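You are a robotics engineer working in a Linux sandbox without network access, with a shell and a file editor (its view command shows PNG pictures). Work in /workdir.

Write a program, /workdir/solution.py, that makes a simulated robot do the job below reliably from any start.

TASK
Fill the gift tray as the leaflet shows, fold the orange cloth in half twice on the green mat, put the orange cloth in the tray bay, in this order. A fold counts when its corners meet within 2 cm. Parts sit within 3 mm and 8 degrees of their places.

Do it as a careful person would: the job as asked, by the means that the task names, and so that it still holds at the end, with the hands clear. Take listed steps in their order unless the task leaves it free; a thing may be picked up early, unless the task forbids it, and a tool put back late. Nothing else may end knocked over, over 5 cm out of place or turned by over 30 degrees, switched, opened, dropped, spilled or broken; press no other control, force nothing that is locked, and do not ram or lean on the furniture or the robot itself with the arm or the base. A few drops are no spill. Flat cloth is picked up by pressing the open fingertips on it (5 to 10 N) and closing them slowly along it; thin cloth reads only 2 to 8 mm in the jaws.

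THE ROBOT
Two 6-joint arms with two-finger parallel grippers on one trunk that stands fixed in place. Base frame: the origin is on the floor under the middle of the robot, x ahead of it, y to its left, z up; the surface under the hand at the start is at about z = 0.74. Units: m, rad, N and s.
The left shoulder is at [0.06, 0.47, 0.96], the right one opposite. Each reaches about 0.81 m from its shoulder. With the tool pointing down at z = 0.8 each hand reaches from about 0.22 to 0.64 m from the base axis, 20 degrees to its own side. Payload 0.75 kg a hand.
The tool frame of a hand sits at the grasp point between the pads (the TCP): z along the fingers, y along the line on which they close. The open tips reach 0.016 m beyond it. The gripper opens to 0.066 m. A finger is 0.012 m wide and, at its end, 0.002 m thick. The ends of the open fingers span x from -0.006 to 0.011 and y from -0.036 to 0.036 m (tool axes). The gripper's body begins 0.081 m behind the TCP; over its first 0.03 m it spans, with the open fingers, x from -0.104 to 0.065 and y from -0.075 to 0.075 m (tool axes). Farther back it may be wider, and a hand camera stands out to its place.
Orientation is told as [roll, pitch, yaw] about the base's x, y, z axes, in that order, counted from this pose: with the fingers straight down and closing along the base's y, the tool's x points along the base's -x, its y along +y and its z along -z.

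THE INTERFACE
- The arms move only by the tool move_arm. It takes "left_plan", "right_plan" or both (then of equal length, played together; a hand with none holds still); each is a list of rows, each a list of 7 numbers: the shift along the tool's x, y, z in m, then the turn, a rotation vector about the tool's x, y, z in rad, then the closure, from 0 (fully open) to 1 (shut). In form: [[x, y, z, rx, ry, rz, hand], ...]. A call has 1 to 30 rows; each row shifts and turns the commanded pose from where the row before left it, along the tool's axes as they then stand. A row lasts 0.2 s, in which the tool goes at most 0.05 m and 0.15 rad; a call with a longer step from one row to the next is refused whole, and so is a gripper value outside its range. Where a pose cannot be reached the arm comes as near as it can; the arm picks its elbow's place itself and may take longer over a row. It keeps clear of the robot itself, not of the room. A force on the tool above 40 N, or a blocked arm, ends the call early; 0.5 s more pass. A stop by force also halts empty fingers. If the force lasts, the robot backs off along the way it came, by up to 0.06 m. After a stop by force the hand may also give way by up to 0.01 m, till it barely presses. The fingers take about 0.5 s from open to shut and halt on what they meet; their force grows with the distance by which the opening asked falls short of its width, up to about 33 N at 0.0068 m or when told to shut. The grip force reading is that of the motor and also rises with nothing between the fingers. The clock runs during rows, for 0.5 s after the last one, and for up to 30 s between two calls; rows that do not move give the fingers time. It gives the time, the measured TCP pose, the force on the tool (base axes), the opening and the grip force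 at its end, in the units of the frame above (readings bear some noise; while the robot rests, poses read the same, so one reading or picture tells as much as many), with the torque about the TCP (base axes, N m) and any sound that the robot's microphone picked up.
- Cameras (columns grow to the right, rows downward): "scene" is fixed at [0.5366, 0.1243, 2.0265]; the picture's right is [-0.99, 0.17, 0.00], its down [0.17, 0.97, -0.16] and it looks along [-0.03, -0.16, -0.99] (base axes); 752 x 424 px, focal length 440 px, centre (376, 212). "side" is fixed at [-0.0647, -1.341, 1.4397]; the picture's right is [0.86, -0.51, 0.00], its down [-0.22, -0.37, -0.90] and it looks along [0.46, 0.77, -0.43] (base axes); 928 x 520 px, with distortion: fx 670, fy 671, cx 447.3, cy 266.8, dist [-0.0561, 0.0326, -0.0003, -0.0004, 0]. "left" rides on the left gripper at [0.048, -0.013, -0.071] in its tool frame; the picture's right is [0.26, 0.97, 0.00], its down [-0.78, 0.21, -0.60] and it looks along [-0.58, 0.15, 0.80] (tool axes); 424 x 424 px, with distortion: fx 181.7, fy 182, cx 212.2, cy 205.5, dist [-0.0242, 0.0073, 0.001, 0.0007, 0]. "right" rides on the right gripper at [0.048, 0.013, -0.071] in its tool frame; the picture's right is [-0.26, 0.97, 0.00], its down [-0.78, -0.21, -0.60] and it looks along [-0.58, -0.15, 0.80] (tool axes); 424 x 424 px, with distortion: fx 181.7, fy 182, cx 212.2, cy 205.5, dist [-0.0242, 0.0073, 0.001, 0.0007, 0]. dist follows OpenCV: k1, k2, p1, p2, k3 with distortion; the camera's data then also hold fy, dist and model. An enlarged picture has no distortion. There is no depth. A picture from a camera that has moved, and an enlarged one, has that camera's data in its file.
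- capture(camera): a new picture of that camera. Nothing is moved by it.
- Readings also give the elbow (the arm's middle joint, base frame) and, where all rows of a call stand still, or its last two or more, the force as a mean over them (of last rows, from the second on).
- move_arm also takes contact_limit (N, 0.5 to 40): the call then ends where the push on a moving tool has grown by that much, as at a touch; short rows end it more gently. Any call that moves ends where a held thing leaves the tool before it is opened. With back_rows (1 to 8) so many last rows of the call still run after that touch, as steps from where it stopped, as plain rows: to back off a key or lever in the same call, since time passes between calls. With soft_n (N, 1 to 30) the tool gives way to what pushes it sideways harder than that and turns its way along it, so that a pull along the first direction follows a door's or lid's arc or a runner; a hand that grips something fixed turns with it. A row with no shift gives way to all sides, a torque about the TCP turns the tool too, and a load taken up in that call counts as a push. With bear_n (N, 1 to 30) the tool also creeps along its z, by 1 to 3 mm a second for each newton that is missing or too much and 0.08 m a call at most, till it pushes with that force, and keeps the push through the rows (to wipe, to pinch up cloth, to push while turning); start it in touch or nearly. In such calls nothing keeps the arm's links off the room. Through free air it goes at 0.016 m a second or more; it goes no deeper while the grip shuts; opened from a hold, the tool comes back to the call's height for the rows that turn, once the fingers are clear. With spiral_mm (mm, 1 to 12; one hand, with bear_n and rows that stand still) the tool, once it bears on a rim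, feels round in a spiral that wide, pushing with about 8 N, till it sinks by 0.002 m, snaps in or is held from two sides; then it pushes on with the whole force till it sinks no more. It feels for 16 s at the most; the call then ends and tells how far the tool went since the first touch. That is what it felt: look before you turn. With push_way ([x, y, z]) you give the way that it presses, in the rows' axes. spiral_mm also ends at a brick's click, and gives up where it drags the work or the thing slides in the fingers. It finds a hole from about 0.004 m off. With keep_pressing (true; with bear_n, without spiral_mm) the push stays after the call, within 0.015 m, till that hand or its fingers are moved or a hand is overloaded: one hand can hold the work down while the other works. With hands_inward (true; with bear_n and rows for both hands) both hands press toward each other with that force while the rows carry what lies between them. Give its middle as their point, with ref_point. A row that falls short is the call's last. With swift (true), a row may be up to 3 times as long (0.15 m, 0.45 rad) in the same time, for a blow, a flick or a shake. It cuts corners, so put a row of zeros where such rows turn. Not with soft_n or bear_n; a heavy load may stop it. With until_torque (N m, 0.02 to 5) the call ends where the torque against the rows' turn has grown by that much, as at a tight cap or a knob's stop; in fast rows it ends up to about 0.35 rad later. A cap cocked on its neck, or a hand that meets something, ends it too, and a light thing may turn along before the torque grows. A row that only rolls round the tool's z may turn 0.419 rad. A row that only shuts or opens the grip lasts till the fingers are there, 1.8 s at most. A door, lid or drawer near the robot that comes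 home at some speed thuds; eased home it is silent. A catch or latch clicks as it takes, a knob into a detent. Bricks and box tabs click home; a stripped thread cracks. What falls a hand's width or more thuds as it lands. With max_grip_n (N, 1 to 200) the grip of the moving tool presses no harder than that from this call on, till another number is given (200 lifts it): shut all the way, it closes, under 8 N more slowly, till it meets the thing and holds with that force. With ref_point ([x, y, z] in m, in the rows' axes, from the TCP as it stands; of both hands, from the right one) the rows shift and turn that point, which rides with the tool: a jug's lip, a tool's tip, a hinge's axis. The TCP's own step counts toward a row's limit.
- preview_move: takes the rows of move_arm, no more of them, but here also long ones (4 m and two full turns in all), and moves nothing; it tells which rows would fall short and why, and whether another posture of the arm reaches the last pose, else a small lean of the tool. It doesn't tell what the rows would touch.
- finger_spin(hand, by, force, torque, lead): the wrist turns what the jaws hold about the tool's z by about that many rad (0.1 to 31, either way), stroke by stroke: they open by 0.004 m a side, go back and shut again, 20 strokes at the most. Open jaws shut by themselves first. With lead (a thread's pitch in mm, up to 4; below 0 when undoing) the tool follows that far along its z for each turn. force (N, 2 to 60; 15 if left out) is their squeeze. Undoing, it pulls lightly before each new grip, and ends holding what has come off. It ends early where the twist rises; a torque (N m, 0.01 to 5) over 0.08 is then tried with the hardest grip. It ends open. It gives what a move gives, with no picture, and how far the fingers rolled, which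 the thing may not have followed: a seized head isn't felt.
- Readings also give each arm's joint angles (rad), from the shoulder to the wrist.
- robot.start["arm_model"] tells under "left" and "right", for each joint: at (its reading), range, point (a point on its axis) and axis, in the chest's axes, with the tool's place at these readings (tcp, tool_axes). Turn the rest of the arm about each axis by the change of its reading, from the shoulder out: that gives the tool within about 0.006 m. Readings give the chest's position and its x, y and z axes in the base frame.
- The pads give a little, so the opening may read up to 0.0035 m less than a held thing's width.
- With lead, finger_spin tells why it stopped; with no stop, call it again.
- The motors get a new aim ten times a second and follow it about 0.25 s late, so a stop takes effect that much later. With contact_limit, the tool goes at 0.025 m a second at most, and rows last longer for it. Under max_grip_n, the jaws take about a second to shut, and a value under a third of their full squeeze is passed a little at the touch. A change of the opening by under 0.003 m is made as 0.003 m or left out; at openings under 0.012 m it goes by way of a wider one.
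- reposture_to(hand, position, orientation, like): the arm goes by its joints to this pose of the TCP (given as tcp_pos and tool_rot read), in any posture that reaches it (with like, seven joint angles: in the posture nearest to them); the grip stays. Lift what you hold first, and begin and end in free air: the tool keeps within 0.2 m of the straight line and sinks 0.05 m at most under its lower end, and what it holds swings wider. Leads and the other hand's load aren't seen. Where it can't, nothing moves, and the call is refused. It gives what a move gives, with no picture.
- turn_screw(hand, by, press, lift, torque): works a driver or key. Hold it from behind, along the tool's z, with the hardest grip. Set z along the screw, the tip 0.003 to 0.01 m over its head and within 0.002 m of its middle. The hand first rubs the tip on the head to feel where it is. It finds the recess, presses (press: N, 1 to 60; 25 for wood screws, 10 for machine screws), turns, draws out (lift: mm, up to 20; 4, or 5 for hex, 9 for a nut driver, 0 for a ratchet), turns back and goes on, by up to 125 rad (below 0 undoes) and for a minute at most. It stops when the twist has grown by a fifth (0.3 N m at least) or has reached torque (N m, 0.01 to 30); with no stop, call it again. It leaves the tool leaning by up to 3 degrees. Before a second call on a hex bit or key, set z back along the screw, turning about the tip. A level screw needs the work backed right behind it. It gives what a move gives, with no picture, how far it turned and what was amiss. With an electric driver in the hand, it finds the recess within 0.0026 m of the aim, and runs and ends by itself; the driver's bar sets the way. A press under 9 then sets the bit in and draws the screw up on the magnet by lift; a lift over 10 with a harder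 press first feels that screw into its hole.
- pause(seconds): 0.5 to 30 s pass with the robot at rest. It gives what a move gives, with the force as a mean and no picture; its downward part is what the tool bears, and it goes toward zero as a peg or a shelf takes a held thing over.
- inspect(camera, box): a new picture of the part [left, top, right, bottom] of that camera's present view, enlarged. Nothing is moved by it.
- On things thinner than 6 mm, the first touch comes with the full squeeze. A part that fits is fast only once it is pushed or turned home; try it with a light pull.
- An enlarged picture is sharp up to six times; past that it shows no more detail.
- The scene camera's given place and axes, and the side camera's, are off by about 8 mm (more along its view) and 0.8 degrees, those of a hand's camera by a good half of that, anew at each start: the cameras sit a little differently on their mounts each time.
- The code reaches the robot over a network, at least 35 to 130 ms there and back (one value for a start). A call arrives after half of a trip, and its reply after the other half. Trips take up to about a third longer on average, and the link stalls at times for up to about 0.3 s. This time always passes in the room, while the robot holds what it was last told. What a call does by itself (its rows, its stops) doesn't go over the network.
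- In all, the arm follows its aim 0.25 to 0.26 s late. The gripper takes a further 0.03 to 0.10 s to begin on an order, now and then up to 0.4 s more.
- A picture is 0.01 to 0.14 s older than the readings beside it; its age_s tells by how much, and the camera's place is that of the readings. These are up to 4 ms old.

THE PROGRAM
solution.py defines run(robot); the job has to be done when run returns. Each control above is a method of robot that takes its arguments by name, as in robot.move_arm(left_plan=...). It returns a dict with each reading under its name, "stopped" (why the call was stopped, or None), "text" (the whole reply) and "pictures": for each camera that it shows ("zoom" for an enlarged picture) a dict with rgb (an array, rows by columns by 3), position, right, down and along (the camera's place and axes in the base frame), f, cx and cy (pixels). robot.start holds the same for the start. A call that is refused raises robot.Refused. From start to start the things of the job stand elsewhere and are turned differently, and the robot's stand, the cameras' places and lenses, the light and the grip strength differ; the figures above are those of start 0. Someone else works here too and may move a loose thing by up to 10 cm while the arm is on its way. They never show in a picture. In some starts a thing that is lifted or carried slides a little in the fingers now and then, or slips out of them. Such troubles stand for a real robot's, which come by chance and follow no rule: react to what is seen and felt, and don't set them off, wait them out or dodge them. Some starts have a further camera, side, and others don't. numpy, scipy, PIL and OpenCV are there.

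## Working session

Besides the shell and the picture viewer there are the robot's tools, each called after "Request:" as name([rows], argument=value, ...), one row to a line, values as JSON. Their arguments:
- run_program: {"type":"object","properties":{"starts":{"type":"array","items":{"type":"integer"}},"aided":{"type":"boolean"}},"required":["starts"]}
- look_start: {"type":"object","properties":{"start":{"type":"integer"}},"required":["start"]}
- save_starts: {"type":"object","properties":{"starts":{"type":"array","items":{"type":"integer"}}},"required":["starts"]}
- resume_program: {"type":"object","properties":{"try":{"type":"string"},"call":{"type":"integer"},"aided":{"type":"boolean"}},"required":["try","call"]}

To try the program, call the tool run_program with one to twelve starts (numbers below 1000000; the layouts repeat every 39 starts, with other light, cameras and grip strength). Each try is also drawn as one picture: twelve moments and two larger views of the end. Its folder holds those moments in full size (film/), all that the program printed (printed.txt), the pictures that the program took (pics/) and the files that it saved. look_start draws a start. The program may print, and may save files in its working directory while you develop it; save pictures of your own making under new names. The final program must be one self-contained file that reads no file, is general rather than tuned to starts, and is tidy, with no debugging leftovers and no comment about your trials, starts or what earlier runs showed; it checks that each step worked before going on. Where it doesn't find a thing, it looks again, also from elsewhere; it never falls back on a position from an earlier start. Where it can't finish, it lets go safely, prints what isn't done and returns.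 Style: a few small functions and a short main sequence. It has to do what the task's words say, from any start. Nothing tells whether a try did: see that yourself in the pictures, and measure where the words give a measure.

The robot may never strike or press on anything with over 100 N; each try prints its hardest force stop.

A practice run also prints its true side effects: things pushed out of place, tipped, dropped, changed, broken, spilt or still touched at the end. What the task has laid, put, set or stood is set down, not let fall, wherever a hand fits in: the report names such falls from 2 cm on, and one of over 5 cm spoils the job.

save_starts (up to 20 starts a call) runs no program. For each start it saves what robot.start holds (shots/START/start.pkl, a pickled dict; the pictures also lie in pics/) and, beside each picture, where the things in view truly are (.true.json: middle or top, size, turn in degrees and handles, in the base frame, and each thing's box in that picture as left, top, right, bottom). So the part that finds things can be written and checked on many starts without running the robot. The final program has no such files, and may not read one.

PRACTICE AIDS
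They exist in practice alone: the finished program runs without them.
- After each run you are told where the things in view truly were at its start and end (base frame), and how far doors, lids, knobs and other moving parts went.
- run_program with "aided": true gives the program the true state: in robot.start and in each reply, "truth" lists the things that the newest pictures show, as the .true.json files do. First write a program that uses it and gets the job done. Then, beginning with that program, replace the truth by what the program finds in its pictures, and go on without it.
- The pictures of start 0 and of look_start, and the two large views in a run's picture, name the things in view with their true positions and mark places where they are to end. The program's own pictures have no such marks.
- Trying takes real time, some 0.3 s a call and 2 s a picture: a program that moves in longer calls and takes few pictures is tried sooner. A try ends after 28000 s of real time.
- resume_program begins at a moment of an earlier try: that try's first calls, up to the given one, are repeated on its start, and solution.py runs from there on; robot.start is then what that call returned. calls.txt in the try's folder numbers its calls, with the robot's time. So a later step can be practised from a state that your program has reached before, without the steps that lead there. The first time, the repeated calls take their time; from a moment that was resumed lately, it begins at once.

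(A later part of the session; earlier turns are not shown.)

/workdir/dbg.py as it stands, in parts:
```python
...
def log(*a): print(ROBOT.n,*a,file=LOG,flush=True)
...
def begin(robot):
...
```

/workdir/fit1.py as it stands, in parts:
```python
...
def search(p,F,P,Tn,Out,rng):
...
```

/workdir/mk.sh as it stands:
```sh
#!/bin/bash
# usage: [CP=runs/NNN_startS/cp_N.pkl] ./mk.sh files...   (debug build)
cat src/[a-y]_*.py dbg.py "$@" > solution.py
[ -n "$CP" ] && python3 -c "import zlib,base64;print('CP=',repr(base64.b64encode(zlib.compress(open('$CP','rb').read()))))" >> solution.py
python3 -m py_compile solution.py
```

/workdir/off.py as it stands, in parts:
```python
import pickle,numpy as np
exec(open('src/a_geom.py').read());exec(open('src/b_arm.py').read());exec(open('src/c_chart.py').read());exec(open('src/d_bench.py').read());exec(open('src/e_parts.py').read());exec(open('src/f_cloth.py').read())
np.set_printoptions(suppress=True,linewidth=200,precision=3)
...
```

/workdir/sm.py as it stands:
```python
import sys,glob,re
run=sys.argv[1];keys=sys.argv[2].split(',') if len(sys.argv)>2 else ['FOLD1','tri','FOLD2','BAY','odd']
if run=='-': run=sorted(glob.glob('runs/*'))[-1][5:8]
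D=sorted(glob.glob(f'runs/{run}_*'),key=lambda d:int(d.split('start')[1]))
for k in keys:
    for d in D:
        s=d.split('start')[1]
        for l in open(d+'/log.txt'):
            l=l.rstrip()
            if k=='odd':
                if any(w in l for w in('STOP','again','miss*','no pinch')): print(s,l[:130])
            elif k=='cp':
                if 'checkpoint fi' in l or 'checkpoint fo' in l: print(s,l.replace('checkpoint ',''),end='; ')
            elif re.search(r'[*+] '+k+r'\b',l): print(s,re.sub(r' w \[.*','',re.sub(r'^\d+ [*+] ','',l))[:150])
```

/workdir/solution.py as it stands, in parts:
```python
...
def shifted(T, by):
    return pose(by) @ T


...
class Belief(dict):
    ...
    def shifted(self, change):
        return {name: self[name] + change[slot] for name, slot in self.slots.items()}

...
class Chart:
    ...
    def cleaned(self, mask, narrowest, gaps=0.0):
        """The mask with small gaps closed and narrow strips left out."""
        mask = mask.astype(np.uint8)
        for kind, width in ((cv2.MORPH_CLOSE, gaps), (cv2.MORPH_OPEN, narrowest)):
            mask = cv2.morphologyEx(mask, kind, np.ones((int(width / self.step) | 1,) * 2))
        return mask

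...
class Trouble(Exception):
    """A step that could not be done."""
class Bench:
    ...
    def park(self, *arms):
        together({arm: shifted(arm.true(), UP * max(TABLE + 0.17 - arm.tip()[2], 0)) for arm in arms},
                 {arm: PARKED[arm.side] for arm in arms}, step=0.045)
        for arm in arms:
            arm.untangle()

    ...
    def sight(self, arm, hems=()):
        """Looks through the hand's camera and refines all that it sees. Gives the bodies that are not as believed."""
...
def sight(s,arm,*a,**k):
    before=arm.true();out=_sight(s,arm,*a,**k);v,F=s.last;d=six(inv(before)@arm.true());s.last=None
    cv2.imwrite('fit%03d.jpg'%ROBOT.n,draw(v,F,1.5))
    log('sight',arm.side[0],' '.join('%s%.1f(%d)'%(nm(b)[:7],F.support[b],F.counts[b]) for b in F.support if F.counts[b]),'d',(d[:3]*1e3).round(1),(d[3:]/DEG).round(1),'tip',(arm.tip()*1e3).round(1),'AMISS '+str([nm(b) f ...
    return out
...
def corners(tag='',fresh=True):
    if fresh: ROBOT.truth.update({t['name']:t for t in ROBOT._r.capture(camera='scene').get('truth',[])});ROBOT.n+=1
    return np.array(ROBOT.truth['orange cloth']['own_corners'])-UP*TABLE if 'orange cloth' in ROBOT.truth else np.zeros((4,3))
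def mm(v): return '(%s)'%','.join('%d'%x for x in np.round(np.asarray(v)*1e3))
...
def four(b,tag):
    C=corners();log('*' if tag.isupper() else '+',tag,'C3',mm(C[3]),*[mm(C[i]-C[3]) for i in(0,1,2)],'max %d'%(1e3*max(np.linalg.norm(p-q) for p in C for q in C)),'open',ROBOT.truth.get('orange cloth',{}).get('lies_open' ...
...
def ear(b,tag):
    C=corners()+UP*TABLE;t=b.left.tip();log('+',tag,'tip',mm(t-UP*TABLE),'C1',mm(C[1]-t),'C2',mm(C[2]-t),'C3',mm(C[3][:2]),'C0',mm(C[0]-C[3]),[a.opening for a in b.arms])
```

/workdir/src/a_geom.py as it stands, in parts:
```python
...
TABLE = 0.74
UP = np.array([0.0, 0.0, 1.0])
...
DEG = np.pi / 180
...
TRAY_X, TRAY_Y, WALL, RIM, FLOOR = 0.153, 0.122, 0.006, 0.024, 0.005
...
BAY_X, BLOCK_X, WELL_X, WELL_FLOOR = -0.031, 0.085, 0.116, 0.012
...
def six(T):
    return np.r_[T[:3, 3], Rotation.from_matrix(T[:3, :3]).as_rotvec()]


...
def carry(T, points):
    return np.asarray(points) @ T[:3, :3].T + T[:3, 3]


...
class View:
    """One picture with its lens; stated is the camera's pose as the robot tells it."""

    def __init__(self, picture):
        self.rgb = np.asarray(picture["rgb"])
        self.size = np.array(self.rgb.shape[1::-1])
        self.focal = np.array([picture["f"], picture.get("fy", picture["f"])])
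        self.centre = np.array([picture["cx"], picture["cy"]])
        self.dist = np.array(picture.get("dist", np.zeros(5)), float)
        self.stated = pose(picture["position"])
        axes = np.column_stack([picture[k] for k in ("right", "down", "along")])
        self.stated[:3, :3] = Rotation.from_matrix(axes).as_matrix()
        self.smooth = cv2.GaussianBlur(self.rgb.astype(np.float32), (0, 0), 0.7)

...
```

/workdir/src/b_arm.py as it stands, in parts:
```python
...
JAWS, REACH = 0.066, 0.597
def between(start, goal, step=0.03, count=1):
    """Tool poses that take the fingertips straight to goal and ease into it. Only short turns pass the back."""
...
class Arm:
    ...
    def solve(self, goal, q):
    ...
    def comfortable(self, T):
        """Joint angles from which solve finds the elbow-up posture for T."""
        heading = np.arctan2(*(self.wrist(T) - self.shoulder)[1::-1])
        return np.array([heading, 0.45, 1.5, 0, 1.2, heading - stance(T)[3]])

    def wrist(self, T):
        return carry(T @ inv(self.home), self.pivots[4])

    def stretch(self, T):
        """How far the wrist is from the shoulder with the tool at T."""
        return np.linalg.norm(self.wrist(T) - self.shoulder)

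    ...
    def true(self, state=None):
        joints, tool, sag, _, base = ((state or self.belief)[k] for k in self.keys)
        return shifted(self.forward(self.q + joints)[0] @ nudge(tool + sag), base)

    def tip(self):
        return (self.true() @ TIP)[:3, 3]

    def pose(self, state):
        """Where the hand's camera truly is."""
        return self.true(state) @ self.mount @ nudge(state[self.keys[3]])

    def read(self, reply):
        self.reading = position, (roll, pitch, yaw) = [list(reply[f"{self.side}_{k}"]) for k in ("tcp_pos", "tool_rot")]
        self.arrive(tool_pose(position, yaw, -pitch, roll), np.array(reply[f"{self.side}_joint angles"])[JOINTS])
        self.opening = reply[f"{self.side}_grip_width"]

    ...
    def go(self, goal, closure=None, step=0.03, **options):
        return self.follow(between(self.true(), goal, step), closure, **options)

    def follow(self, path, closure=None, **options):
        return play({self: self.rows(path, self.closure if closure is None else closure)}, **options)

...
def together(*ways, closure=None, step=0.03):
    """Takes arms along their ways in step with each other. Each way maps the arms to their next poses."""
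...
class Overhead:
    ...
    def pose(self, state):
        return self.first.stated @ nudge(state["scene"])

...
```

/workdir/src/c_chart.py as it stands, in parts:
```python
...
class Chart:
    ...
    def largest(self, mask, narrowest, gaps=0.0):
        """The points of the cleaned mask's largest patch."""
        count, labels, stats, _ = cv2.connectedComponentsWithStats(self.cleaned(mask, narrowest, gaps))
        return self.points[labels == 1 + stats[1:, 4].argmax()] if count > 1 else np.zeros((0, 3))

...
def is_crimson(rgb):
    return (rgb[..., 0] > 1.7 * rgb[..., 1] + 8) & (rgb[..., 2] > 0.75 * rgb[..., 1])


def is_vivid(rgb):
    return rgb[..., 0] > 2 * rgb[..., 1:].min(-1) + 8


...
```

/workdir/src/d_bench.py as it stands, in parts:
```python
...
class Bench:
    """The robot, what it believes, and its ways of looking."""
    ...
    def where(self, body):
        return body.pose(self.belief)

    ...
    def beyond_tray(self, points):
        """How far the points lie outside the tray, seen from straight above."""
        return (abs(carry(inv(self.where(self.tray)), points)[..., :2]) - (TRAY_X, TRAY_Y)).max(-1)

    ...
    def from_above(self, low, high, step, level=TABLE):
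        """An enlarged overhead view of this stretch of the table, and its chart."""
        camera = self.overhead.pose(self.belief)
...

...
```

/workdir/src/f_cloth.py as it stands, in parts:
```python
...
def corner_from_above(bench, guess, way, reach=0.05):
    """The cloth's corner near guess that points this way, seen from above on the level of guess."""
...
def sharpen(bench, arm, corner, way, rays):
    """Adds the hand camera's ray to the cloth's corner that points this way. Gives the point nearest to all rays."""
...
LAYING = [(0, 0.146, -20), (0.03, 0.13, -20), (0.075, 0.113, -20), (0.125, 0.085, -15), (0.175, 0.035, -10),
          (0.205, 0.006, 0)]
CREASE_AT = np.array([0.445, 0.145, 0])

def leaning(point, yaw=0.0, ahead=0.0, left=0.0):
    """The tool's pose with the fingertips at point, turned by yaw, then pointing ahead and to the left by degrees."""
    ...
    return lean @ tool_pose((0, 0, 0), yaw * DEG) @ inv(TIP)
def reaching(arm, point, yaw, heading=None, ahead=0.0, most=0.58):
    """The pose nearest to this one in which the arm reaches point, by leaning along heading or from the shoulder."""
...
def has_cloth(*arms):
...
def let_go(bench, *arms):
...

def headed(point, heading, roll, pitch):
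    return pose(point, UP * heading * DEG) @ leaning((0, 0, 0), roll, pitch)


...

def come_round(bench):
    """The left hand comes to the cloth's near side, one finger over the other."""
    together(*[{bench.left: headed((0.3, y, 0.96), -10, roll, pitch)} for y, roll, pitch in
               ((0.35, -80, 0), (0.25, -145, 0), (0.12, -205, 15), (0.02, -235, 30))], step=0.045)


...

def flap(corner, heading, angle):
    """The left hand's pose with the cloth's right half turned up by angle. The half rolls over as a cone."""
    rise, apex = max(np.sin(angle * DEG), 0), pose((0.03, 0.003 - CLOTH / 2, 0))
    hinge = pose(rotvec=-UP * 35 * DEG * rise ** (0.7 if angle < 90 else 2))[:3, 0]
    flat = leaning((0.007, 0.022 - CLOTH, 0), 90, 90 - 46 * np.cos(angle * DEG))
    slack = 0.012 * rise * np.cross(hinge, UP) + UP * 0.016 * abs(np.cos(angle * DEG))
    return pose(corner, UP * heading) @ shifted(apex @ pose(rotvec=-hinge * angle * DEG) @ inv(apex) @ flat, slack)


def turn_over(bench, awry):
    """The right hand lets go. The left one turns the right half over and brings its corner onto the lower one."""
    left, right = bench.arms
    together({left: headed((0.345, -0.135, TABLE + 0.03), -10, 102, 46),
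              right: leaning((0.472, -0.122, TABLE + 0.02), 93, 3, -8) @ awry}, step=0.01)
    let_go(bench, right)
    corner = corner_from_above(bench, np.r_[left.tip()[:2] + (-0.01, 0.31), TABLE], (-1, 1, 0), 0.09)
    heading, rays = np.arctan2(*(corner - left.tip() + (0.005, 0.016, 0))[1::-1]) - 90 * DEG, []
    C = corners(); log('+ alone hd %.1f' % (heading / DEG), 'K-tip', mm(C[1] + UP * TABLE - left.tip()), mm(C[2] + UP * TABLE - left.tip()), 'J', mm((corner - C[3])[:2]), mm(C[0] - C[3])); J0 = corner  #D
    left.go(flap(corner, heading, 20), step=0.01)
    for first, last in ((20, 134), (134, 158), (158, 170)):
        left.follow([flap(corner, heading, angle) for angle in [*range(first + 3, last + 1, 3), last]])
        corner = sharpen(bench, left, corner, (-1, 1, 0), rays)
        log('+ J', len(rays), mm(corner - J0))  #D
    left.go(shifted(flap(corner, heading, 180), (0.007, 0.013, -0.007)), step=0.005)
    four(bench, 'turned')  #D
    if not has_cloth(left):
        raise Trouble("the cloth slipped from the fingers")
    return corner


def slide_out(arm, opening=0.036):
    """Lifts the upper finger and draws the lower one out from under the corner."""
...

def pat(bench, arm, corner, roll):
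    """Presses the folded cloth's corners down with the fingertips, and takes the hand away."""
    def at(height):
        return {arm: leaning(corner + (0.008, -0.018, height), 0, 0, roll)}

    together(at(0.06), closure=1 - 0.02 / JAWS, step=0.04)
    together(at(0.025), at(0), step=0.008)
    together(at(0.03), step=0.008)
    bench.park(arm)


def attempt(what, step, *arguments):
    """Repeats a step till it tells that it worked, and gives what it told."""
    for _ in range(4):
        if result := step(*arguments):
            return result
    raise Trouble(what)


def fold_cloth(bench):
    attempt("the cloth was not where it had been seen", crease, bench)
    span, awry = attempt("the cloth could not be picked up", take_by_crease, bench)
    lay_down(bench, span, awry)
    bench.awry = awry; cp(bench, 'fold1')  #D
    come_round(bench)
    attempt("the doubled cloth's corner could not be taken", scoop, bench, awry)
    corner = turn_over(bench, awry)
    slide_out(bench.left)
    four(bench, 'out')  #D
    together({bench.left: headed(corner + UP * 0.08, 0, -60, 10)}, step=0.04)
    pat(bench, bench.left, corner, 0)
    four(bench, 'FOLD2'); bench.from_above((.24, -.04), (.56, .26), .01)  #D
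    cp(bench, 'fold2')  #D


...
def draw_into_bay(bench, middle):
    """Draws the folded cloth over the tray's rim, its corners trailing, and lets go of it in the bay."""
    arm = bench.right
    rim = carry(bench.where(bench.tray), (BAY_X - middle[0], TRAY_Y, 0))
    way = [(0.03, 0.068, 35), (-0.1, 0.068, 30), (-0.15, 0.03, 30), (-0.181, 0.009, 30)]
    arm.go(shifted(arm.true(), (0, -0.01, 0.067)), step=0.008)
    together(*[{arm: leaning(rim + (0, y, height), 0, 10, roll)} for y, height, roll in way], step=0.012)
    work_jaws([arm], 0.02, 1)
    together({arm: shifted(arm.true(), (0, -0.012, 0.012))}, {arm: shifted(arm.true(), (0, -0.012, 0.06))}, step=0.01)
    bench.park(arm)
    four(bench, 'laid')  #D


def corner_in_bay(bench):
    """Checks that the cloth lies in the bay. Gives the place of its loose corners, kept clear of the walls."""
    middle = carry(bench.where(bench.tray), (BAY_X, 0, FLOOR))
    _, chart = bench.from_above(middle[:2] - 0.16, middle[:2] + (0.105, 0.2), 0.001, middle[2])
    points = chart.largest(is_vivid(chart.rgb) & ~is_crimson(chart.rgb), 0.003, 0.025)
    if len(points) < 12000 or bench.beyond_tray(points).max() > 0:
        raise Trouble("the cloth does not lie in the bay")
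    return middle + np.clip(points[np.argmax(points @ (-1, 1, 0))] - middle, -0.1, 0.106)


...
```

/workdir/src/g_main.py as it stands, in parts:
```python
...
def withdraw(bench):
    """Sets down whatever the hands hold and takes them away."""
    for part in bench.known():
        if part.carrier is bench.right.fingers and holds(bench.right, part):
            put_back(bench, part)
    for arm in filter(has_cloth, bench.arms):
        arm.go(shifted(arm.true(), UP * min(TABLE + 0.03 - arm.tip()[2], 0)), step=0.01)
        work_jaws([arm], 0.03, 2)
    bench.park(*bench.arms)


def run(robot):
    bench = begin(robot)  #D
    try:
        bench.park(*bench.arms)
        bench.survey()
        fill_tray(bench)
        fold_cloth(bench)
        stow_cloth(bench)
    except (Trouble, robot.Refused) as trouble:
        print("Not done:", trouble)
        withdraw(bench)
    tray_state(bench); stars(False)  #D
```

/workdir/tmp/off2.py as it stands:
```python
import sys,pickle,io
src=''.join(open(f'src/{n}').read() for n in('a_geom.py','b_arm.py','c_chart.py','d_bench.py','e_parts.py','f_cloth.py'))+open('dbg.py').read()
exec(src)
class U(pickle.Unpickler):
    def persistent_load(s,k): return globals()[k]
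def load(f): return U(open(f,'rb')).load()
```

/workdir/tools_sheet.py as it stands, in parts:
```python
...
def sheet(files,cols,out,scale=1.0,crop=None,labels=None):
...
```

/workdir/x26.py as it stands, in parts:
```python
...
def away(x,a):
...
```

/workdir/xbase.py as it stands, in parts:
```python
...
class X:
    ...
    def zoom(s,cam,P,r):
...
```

```bash
cd /workdir; grep -h "creased" runs/167_start{0,1,9,11,13,14,16,18,19,22,23,25}/log.txt | cut -c1-70 | tr '\n' ';'; echo; python3 sm.py - odd | cut -c1-110 | head -20; cat > tmp/o5.py <<'E'
exec(open('tmp/off2.py').read())
import glob,json
ims=[]
for s in (9,18,0):
    d=f'runs/167_start{s}';b=load(sorted(glob.glob(d+'/cp_*.pkl'),key=lambda f:int(f.split('_')[-1][:-4]))[-1])
    f=sorted(glob.glob(d+'/pics/*zoom.png'))[-1 if s else -2];j=json.load(open(f[:-3]+'json'));j['rgb']=cv2.imread(f)[:,:,::-1].copy()
    b.overhead.look=lambda box=None: View(j)
    middle = carry(b.where(b.tray), (BAY_X, 0, FLOOR))
    _, chart = b.from_above(middle[:2] - 0.16, middle[:2] + (0.105, 0.2), 0.001, middle[2])
    m=is_vivid(chart.rgb) & ~is_crimson(chart.rgb);p=chart.largest(m,.003,.025);print(s,len(p),b.beyond_tray(p).max())
    ims.append(np.vstack([chart.rgb[...,::-1].astype(np.uint8),np.dstack([m*255]*3).astype(np.uint8)]))
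H=min(i.shape[0] for i in ims);cv2.imwrite('tmp/b.png',np.hstack([i[:H] for i in ims]))
b=load('runs/157_start26/cp_236.pkl');r,l=b.right,b.left;print('awry',np.round(six(b.awry)[3:]/DEG))
for s,h,ah in [(0,.19,-20)]+LAYING:
    c=np.array([.265+s,.05,TABLE+h]);T=reaching(r,c-(0,.144,0),90*DEG,None,ah)@b.awry;U=reaching(l,c+(0,.144,0),-90*DEG,None,ah)
    print(np.round(r.solve(T,r.comfortable(T))/DEG),round(r.stretch(T),3),np.round(l.solve(U,l.comfortable(U))/DEG),round(l.stretch(U),3))
for p,a in(((.458,-.068,.075),(6,-15)),((.456,-.049,.086),(6,-15)),((.456,-.049,.086),(12,-15)),((.456,-.049,.086),(8,-10)),((.45,-.04,.1),(12,-12))):
    print(p,a,round(r.stretch(leaning(np.array(p)+UP*TABLE,90,*a)@b.awry),3))
E
python3 tmp/o5.py; python3 - <<'E'
import glob,cv2,json,numpy as np
from tools_sheet import *
fs=[]
for s in (25,14,19,18):
    d=f'runs/167_start{s}';n=[int(l.split()[0]) for l in open(d+'/log.txt') if ' sight l' in l and int(l.split()[0])>[int(k.split()[0]) for k in open(d+'/log.txt') if 'FOLD1' in k][0]]
    fs+=[d+'/fit%03d.jpg'%k for k in n[:2]]
ims=[cv2.resize(cv2.imread(f),(300,300)) for f in fs]
sheet(ims,4,'tmp/a.png',1,labels=[f[14:] for f in fs])
a=cv2.imread('tmp/a.png');b=cv2.imread('tmp/b.png');b=cv2.resize(b,(700,a.shape[0]*2//3));b=np.vstack([b,np.zeros((a.shape[0]-b.shape[0],700,3),np.uint8)]);cv2.imwrite('tmp/a.png',np.hstack([a,b]))
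E
```

```text
188 + creased 0.0 (-4,3) (-3,1) (-2,2) (-5,3);262 + creased 0.0 (13,-1) (10,-1) (10,-5) (12,-2);196 + creased 0.5 (-2,1) (-3,-1) (-2,-2) (-2,-2);194 + creased 0.0 (-3,3) (-3,-4) (-2,-3) (-2,0);205 + creased 0.0 (-3,2) (-2,-1) (-1,-3) (-1,-1);197 + creased 0.0 (5,1) (4,0) (5,0) (3,0);213 + creased 0.0 (0,0) (0,-3) (0,-3) (-1,-1);202 + creased 0.0 (1,0) (1,-2) (1,-1) (1,1);215 + creased 0.0 (1,0) (-2,-1) (-1,-2) (-1,-1);210 + creased 0.0 (11,0) (9,-2) (10,-2) (9,-1);218 + creased 0.0 (-2,2) (-3,-1) (-3,-1) (-3,0);194 + creased 0.0 (1,0) (-1,-2) (0,-3) (0,-1);196 + creased 0.0 (2,5) (2,3) (4,5) (1,7);207 + creased 0.0 (0,4) (4,4) (3,4) (2,6);
0 11 again stand 0.042
1 30 again blue jar 0.0518
1 80 miss* candlestick
1 171 miss* stick
1 187 miss* stick
1 192 again stick 0.0227
11 198 * no pinch [0.0, 0.0]
14 153 miss* stick
16 11 again stand 0.042
18 25 miss* stand
19 280 STOP?  left hand out of reach, approached as far as the arm can: row 24 (row 24: joint 6 at its end (1 
22 120 STOP stopped in row 5 (right hand): the held thing left the tool; the comma (246,449,996) (511,-111,896
22 120 again bell 0.0
25 200 * no pinch [0.0, 0.0017]
9 27939 0.0003194440387624953
18 28442 0.0009486554953756499
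0 22697 -0.03393271915873841
awry [  0. -12.   0.]
[ 50.  18.  90.  24.  76. -44.] 0.467 [ 45.  11. 100.  14.  83. -48.] 0.432
[ 50.  21.  95.  25.  69. -48.] 0.453 [ 45.  15. 105.  14.  76. -50.] 0.416
[ 47.  26.  90.  24.  70. -50.] 0.468 [ 42.  20. 100.  14.  76. -53.] 0.432
[ 43.  33.  82.  23.  73. -53.] 0.495 [ 36.  25.  96.  15.  74. 175.] 0.461
[ 41.  39.  75.  20.  70. -55.] 0.515 [ 35.  31.  89.  11.  71. 175.] 0.482
[ 39.  48.  67.  17.  66. -58.] 0.535 [ 33.  41.  81.   7.  66. 175.] 0.503
[ 39.  50.  69.  12.  53. -57.] 0.529 [ 34.  43.  83.  -0.  55. 175.] 0.496
(0.458, -0.068, 0.075) (6, -15) 0.566
(0.456, -0.049, 0.086) (6, -15) 0.58
(0.456, -0.049, 0.086) (12, -15) 0.565
(0.456, -0.049, 0.086) (8, -10) 0.561
(0.45, -0.04, 0.1) (12, -12) 0.562
```

View /workdir/tmp/a.png

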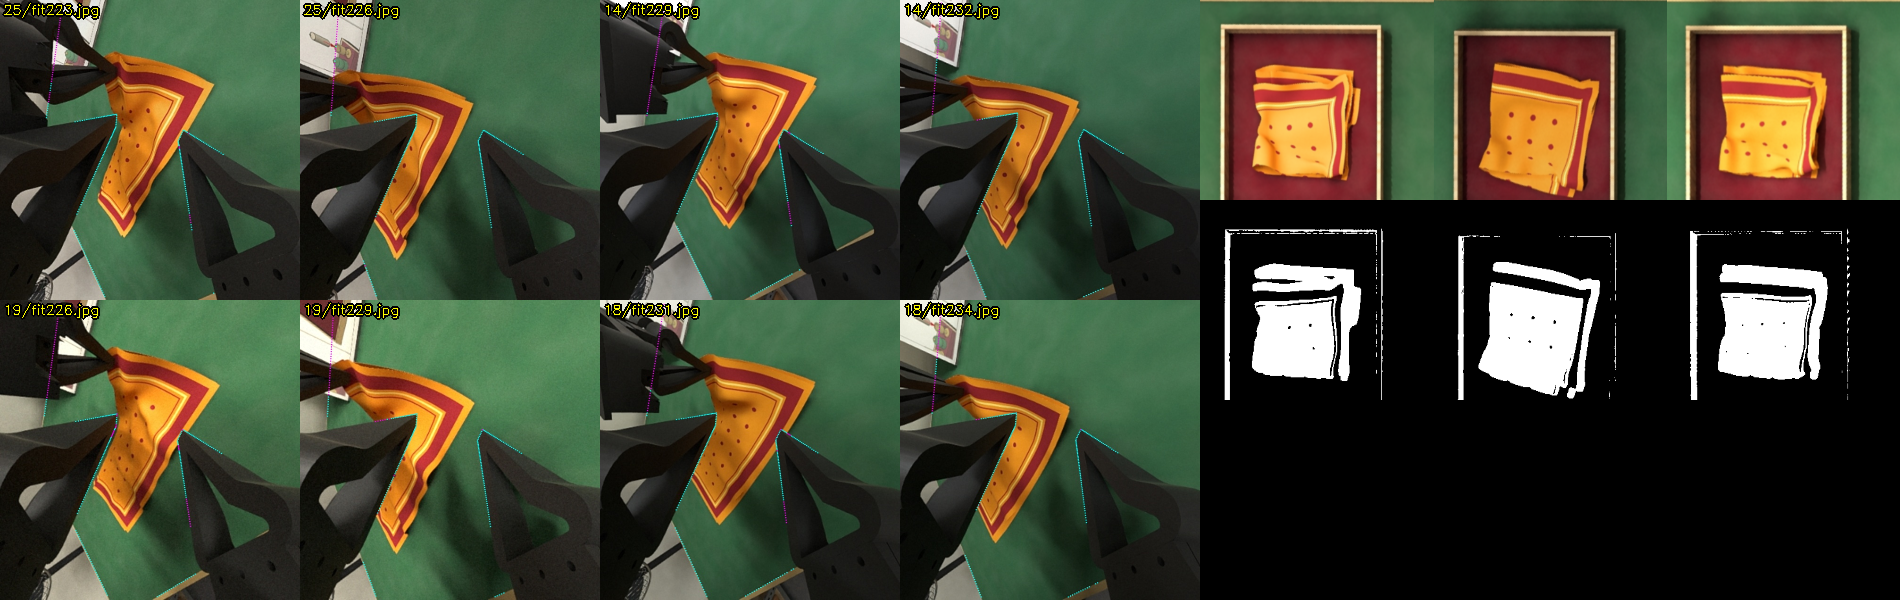

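```bash
cd /workdir; cp src/f_cloth.py old/f_cloth_167.py; python3 - <<'E'
s=open('src/f_cloth.py').read()
s=s.replace("CREASE_AT = np.array([0.445, 0.145, 0])","CREASE_AT = np.array([0.47, 0.05, 0])")
a=s.index('def headed(');b=s.index('def flap(')
s=s[:a]+'''# The left hand's way round to the cloth's near side: its y, and its roll and pitch in degrees.
COMING_ROUND = [(0.35, -80, 0), (0.25, -145, 0), (0.12, -205, 15), (0.02, -235, 30)]
# Curling the cloth's right end up like a page: how far the right hand has come to the left, its height and its leans.
CURLING = [(0.004, 0.035, 4, -8), (0.02, 0.056, 5, -15), (0.042, 0.082, 6, -15), (0.052, 0.091, 8, -15),
           (0.061, 0.1, 9, -14), (0.069, 0.108, 10, -13)]


def headed(point, heading, roll, pitch):
    return pose(point, UP * heading * DEG) @ leaning((0, 0, 0), roll, pitch)


def come_round(arm, way):
    together(*[{arm: headed((0.3, y, 0.96), -10, roll, pitch)} for y, roll, pitch in way], step=0.045)


def low_finger(point, opening=0.05):
    """The left hand's pose on the near side, one finger over the other, with the tip of the lower one at point."""
    return headed(point, -10, 110, 46) @ pose((0, -opening / 2, 0))


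def raised_corner(bench, corner):
    """Where the doubled cloth's near right corner is, as the left hand's camera shows it from three places."""
    arm, rays = bench.left, []
    for shift in ((-0.04, 0.1, 0.045), (-0.03, 0.04, 0.06), (-0.03, 0, 0.018)):
        arm.go(low_finger(corner + shift), 1 - 0.05 / JAWS, step=0.025)
        if not rays:
            bench.sight(arm)
        corner = sharpen(bench, arm, corner, (-1, -1, 0), rays)
    C = corners() + UP * TABLE  #D
    log('+ tri', len(rays), mm(corner - C[2]), 'C2', mm(C[2] - UP * TABLE), 'C1', mm(C[1] - C[2]))  #D
    return np.maximum(corner, (0.3, -0.15, TABLE))


def scoop(arm, corner, opening=0.05):
    """Slides a finger under the raised corner and takes both its layers. Tells whether the hand has them."""
    grip = corner + (0.017, 0.009, 0.008)
    under = np.r_[grip[:2] - (0, 0.005), max(corner[2] - 0.026, TABLE + 0.006)]
    together({arm: low_finger(under - (0.035, 0, 0))}, {arm: low_finger(under)}, step=0.008)
    shares = np.r_[np.linspace(0.1, 1, 10), 1, 1]
    arm.follow([low_finger(under + (grip - under) * t, opening * (1 - t)) for t in shares],
               1 - opening * (1 - shares) / JAWS)
    return has_cloth(arm)


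def take_corner(bench, awry):
    """The right hand curls its end up till the left one can take the corner. Then it lays the end down and lets go."""
    left, right = bench.arms
    end = np.r_[right.tip()[:2], TABLE]
    curls = [{right: leaning(end + (-0.15 * height, y, height), 90, *leans) @ awry} for y, height, *leans in CURLING]
    corner = end + (-0.12, -0.02, 0.025)
    come_round(left, COMING_ROUND)
    together(*curls[:2], step=0.012)
    for curl in curls[2:]:
        together(curl, step=0.012)
        corner = raised_corner(bench, corner)
        if (corner[2] > TABLE + 0.022 or curl is curls[-1]) and scoop(left, corner):
            break
    else:
        raise Trouble("the doubled cloth's corner could not be taken")
    ear(bench, 'shut')  #D
    together({left: headed((left.tip()[0] - 0.004, end[1] - 0.02, TABLE + 0.03), -10, 102, 46),
              right: leaning(end + (0, -0.002, 0.02), 93, 3, -8) @ awry}, step=0.01)
    let_go(bench, right)


'''+s[b:]
a=s.index('def turn_over(');b=s.index('    corner = corner_from_above(bench, np.r_[left.tip()')
s=s[:a]+'''def turn_over(bench):
    """The left hand turns the right half over and brings its corner onto the lower one. Gives where that is."""
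    left = bench.left
'''+s[b:]
s=s.replace("(0.007, 0.013, -0.007)","(0.012, 0.016, -0.007)")
s=s.replace("mm(C[0] - C[3])); J0","mm(C[0] - C[3]), mm(C[3][:2])); J0")
a=s.index('def pat(');b=s.index('def attempt(')
s=s[:a]+'''def pat(bench, corner):
    """The left hand presses the folded cloth's corners down with its fingertips and goes away."""
    def at(height):
        return {bench.left: leaning(corner + (0.012, -0.018, height))}

    together({bench.left: headed(corner + UP * 0.08, 0, -60, 10)}, step=0.04)
    together(at(0.06), closure=1 - 0.02 / JAWS, step=0.04)
    together(at(0.025), at(0), at(0), at(0.03), step=0.008)
    bench.park(bench.left)


'''+s[b:]
a=s.index('    come_round(bench)\n');b=s.index("    four(bench, 'FOLD2')")
s=s[:a]+'''    take_corner(bench, awry)
    corner = turn_over(bench)
    slide_out(bench.left)
    four(bench, 'out')  #D
    pat(bench, corner)
'''+s[b:]
s=s.replace("    four(bench, 'laid')  #D\n","    four(bench, 'BAY')  #D\n")
a=s.index('def corner_in_bay(')
s=s[:a]+'''def lies_in_bay(bench):
    middle = carry(bench.where(bench.tray), (BAY_X, 0, FLOOR))
    _, chart = bench.from_above(middle[:2] - 0.16, middle[:2] + (0.105, 0.2), 0.001, middle[2])
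    points = chart.points[chart.cleaned(is_vivid(chart.rgb) & ~is_crimson(chart.rgb), 0.012) > 0]
    return len(points) > 8000 and bench.beyond_tray(points).max() < 0


def stow_cloth(bench):
    draw_into_bay(bench, *attempt("the folded cloth could not be picked up", take_by_fold, bench))
    if not lies_in_bay(bench):
        raise Trouble("the cloth does not lie in the bay")
'''
open('src/f_cloth.py','w').write(s)
s=open('src/g_main.py').read()
s=s.replace("    bench.park(*bench.arms)\n\n\ndef run","    if bench.left.q[5] < -120 * DEG:\n        bench.left.go(shifted(bench.left.true(), UP * 0.1))\n        come_round(bench.left, COMING_ROUND[::-1])\n    bench.park(*bench.arms)\n\n\ndef run")
open('src/g_main.py','w').write(s)
E
./mk.sh; python3 -m pyflakes solution.py 2>/dev/null | head; cat > tmp/o5.py <<'E'
exec(open('tmp/off2.py').read())
import glob,json
for s in (9,18,0,25):
    d=f'runs/167_start{s}';b=load(sorted(glob.glob(d+'/cp_*.pkl'),key=lambda f:int(f.split('_')[-1][:-4]))[-1])
    f=sorted(glob.glob(d+'/pics/*zoom.png'))[-1 if s in(9,18) else -2];j=json.load(open(f[:-3]+'json'));j['rgb']=cv2.imread(f)[:,:,::-1].copy()
    b.overhead.look=lambda box=None: View(j)
    print(lies_in_bay(b),end=' ')
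b=load('runs/157_start26/cp_236.pkl');r,l=b.right,b.left
end=np.array([.47,-.094,TABLE]);print([round(float(r.stretch(leaning(end+(-.15*h,y,h),90,*a)@b.awry)),3) for y,h,*a in CURLING])
K=end+(-.13,-.02,.025);q=l.q;T=l.true()
for U in [headed((0.3,y,.96),-10,ro,pi) for y,ro,pi in COMING_ROUND]+[low_finger(K+s) for s in((-.04,.1,.045),(-.03,.04,.06),(-.03,0,.018),(-.018,0,-.019))]+[headed((K[0]+.013,-.114,.77),-10,102,46)]:
    for V in between(T,U): q=l.solve(V,q)
    T=U;print(np.round(q/DEG),round(l.stretch(U),3),mm(l.wrist(U)))
E
python3 tmp/o5.py; sed -n '/^def between/,/^class/p' src/b_arm.py | grep -n "count"
```

```text
True True True True [0.537, 0.564, 0.578, 0.581, 0.583, 0.585]
[ 27. -14. 122.  -0.  73. -63.] 0.346 (300,346,1177)
[  43.   -4.  111.   -0.   73. -112.] 0.39 (297,249,1177)
[  62.    7.   99.  -13.   65. -149.] 0.437 (242,132,1169)
[  73.   20.   85.  -30.   64. -162.] 0.485 (192,42,1147)
[  77.   37.   92.  -61.   49. -141.] 0.46 (164,22,977)
[  77.   45.   72.  -54.   55. -153.] 0.521 (174,-38,992)
[  78.   58.   56.  -52.   58. -156.] 0.56 (174,-78,950)
[  77.   62.   54.  -53.   56. -155.] 0.564 (186,-78,913)
[  76.   64.   50.  -52.   57. -166.] 0.572 (200,-83,920)
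1:def between(start, goal, step=0.03, count=1):
7:    shares = np.linspace(0, 1, int(max(count, np.ceil(steps))) + 1)[1:]
```

```bash
cd /workdir; python3 - <<'E'
s=open('src/f_cloth.py').read()
s=s.replace('''               1 - opening * (1 - shares) / JAWS)
    return has_cloth(arm)''','''               1 - opening * (1 - shares) / JAWS)
    if has_cloth(arm):
        return True
    arm.go(low_finger(grip + (-0.05, 0, 0.01)), step=0.01)
    return False''')
s=s.replace("    together(at(0.025), at(0), at(0), at(0.03), step=0.008)\n","    together(at(0.025), at(0), step=0.008)\n    together(at(0.03), step=0.008)\n")
open('src/f_cloth.py','w').write(s)
E
./mk.sh; cat > strip.py <<'E'
import glob,re
src=''.join(open(f).read() for f in sorted(glob.glob('src/[a-g]_*.py')))
src=src.replace("    bench = begin(robot)  #D","    bench = Bench(robot)")
out=''.join(l for l in src.splitlines(True) if not l.rstrip().endswith('#D'))
open('final.py','w').write(out)
names=re.findall(r'^\s*(?:def|class) (\w+)',out,re.M)+[n for l in re.findall(r'^([A-Z_, ]+) = ',out,re.M) for n in l.split(', ')]
print('unused:',[n for n in names if len(re.findall(r'\b'+n+r'\b',out))<2 and n not in('run','__init__')],'lines',out.count('\n'),'long',[i+1 for i,l in enumerate(out.split('\n')) if len(l)>124])
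print([l for l in out.split('\n') if re.search(r'\b(log|cp|ROBOT|mm|corners|four|imwrite|print|open)\(|ROBOT',l) and 'np.log' not in l])
compile(out,'final','exec')
E
python3 strip.py
```

```text
unused: ['measure', '    T', '    T', '    CORNERS', '    ROWS', '        T', '    OUTLINE', '            T', '        T', '            T', '            T', '    T', '        T', '    T', '    T'] lines 1489 long []
['        print("Not done:", trouble)']
```

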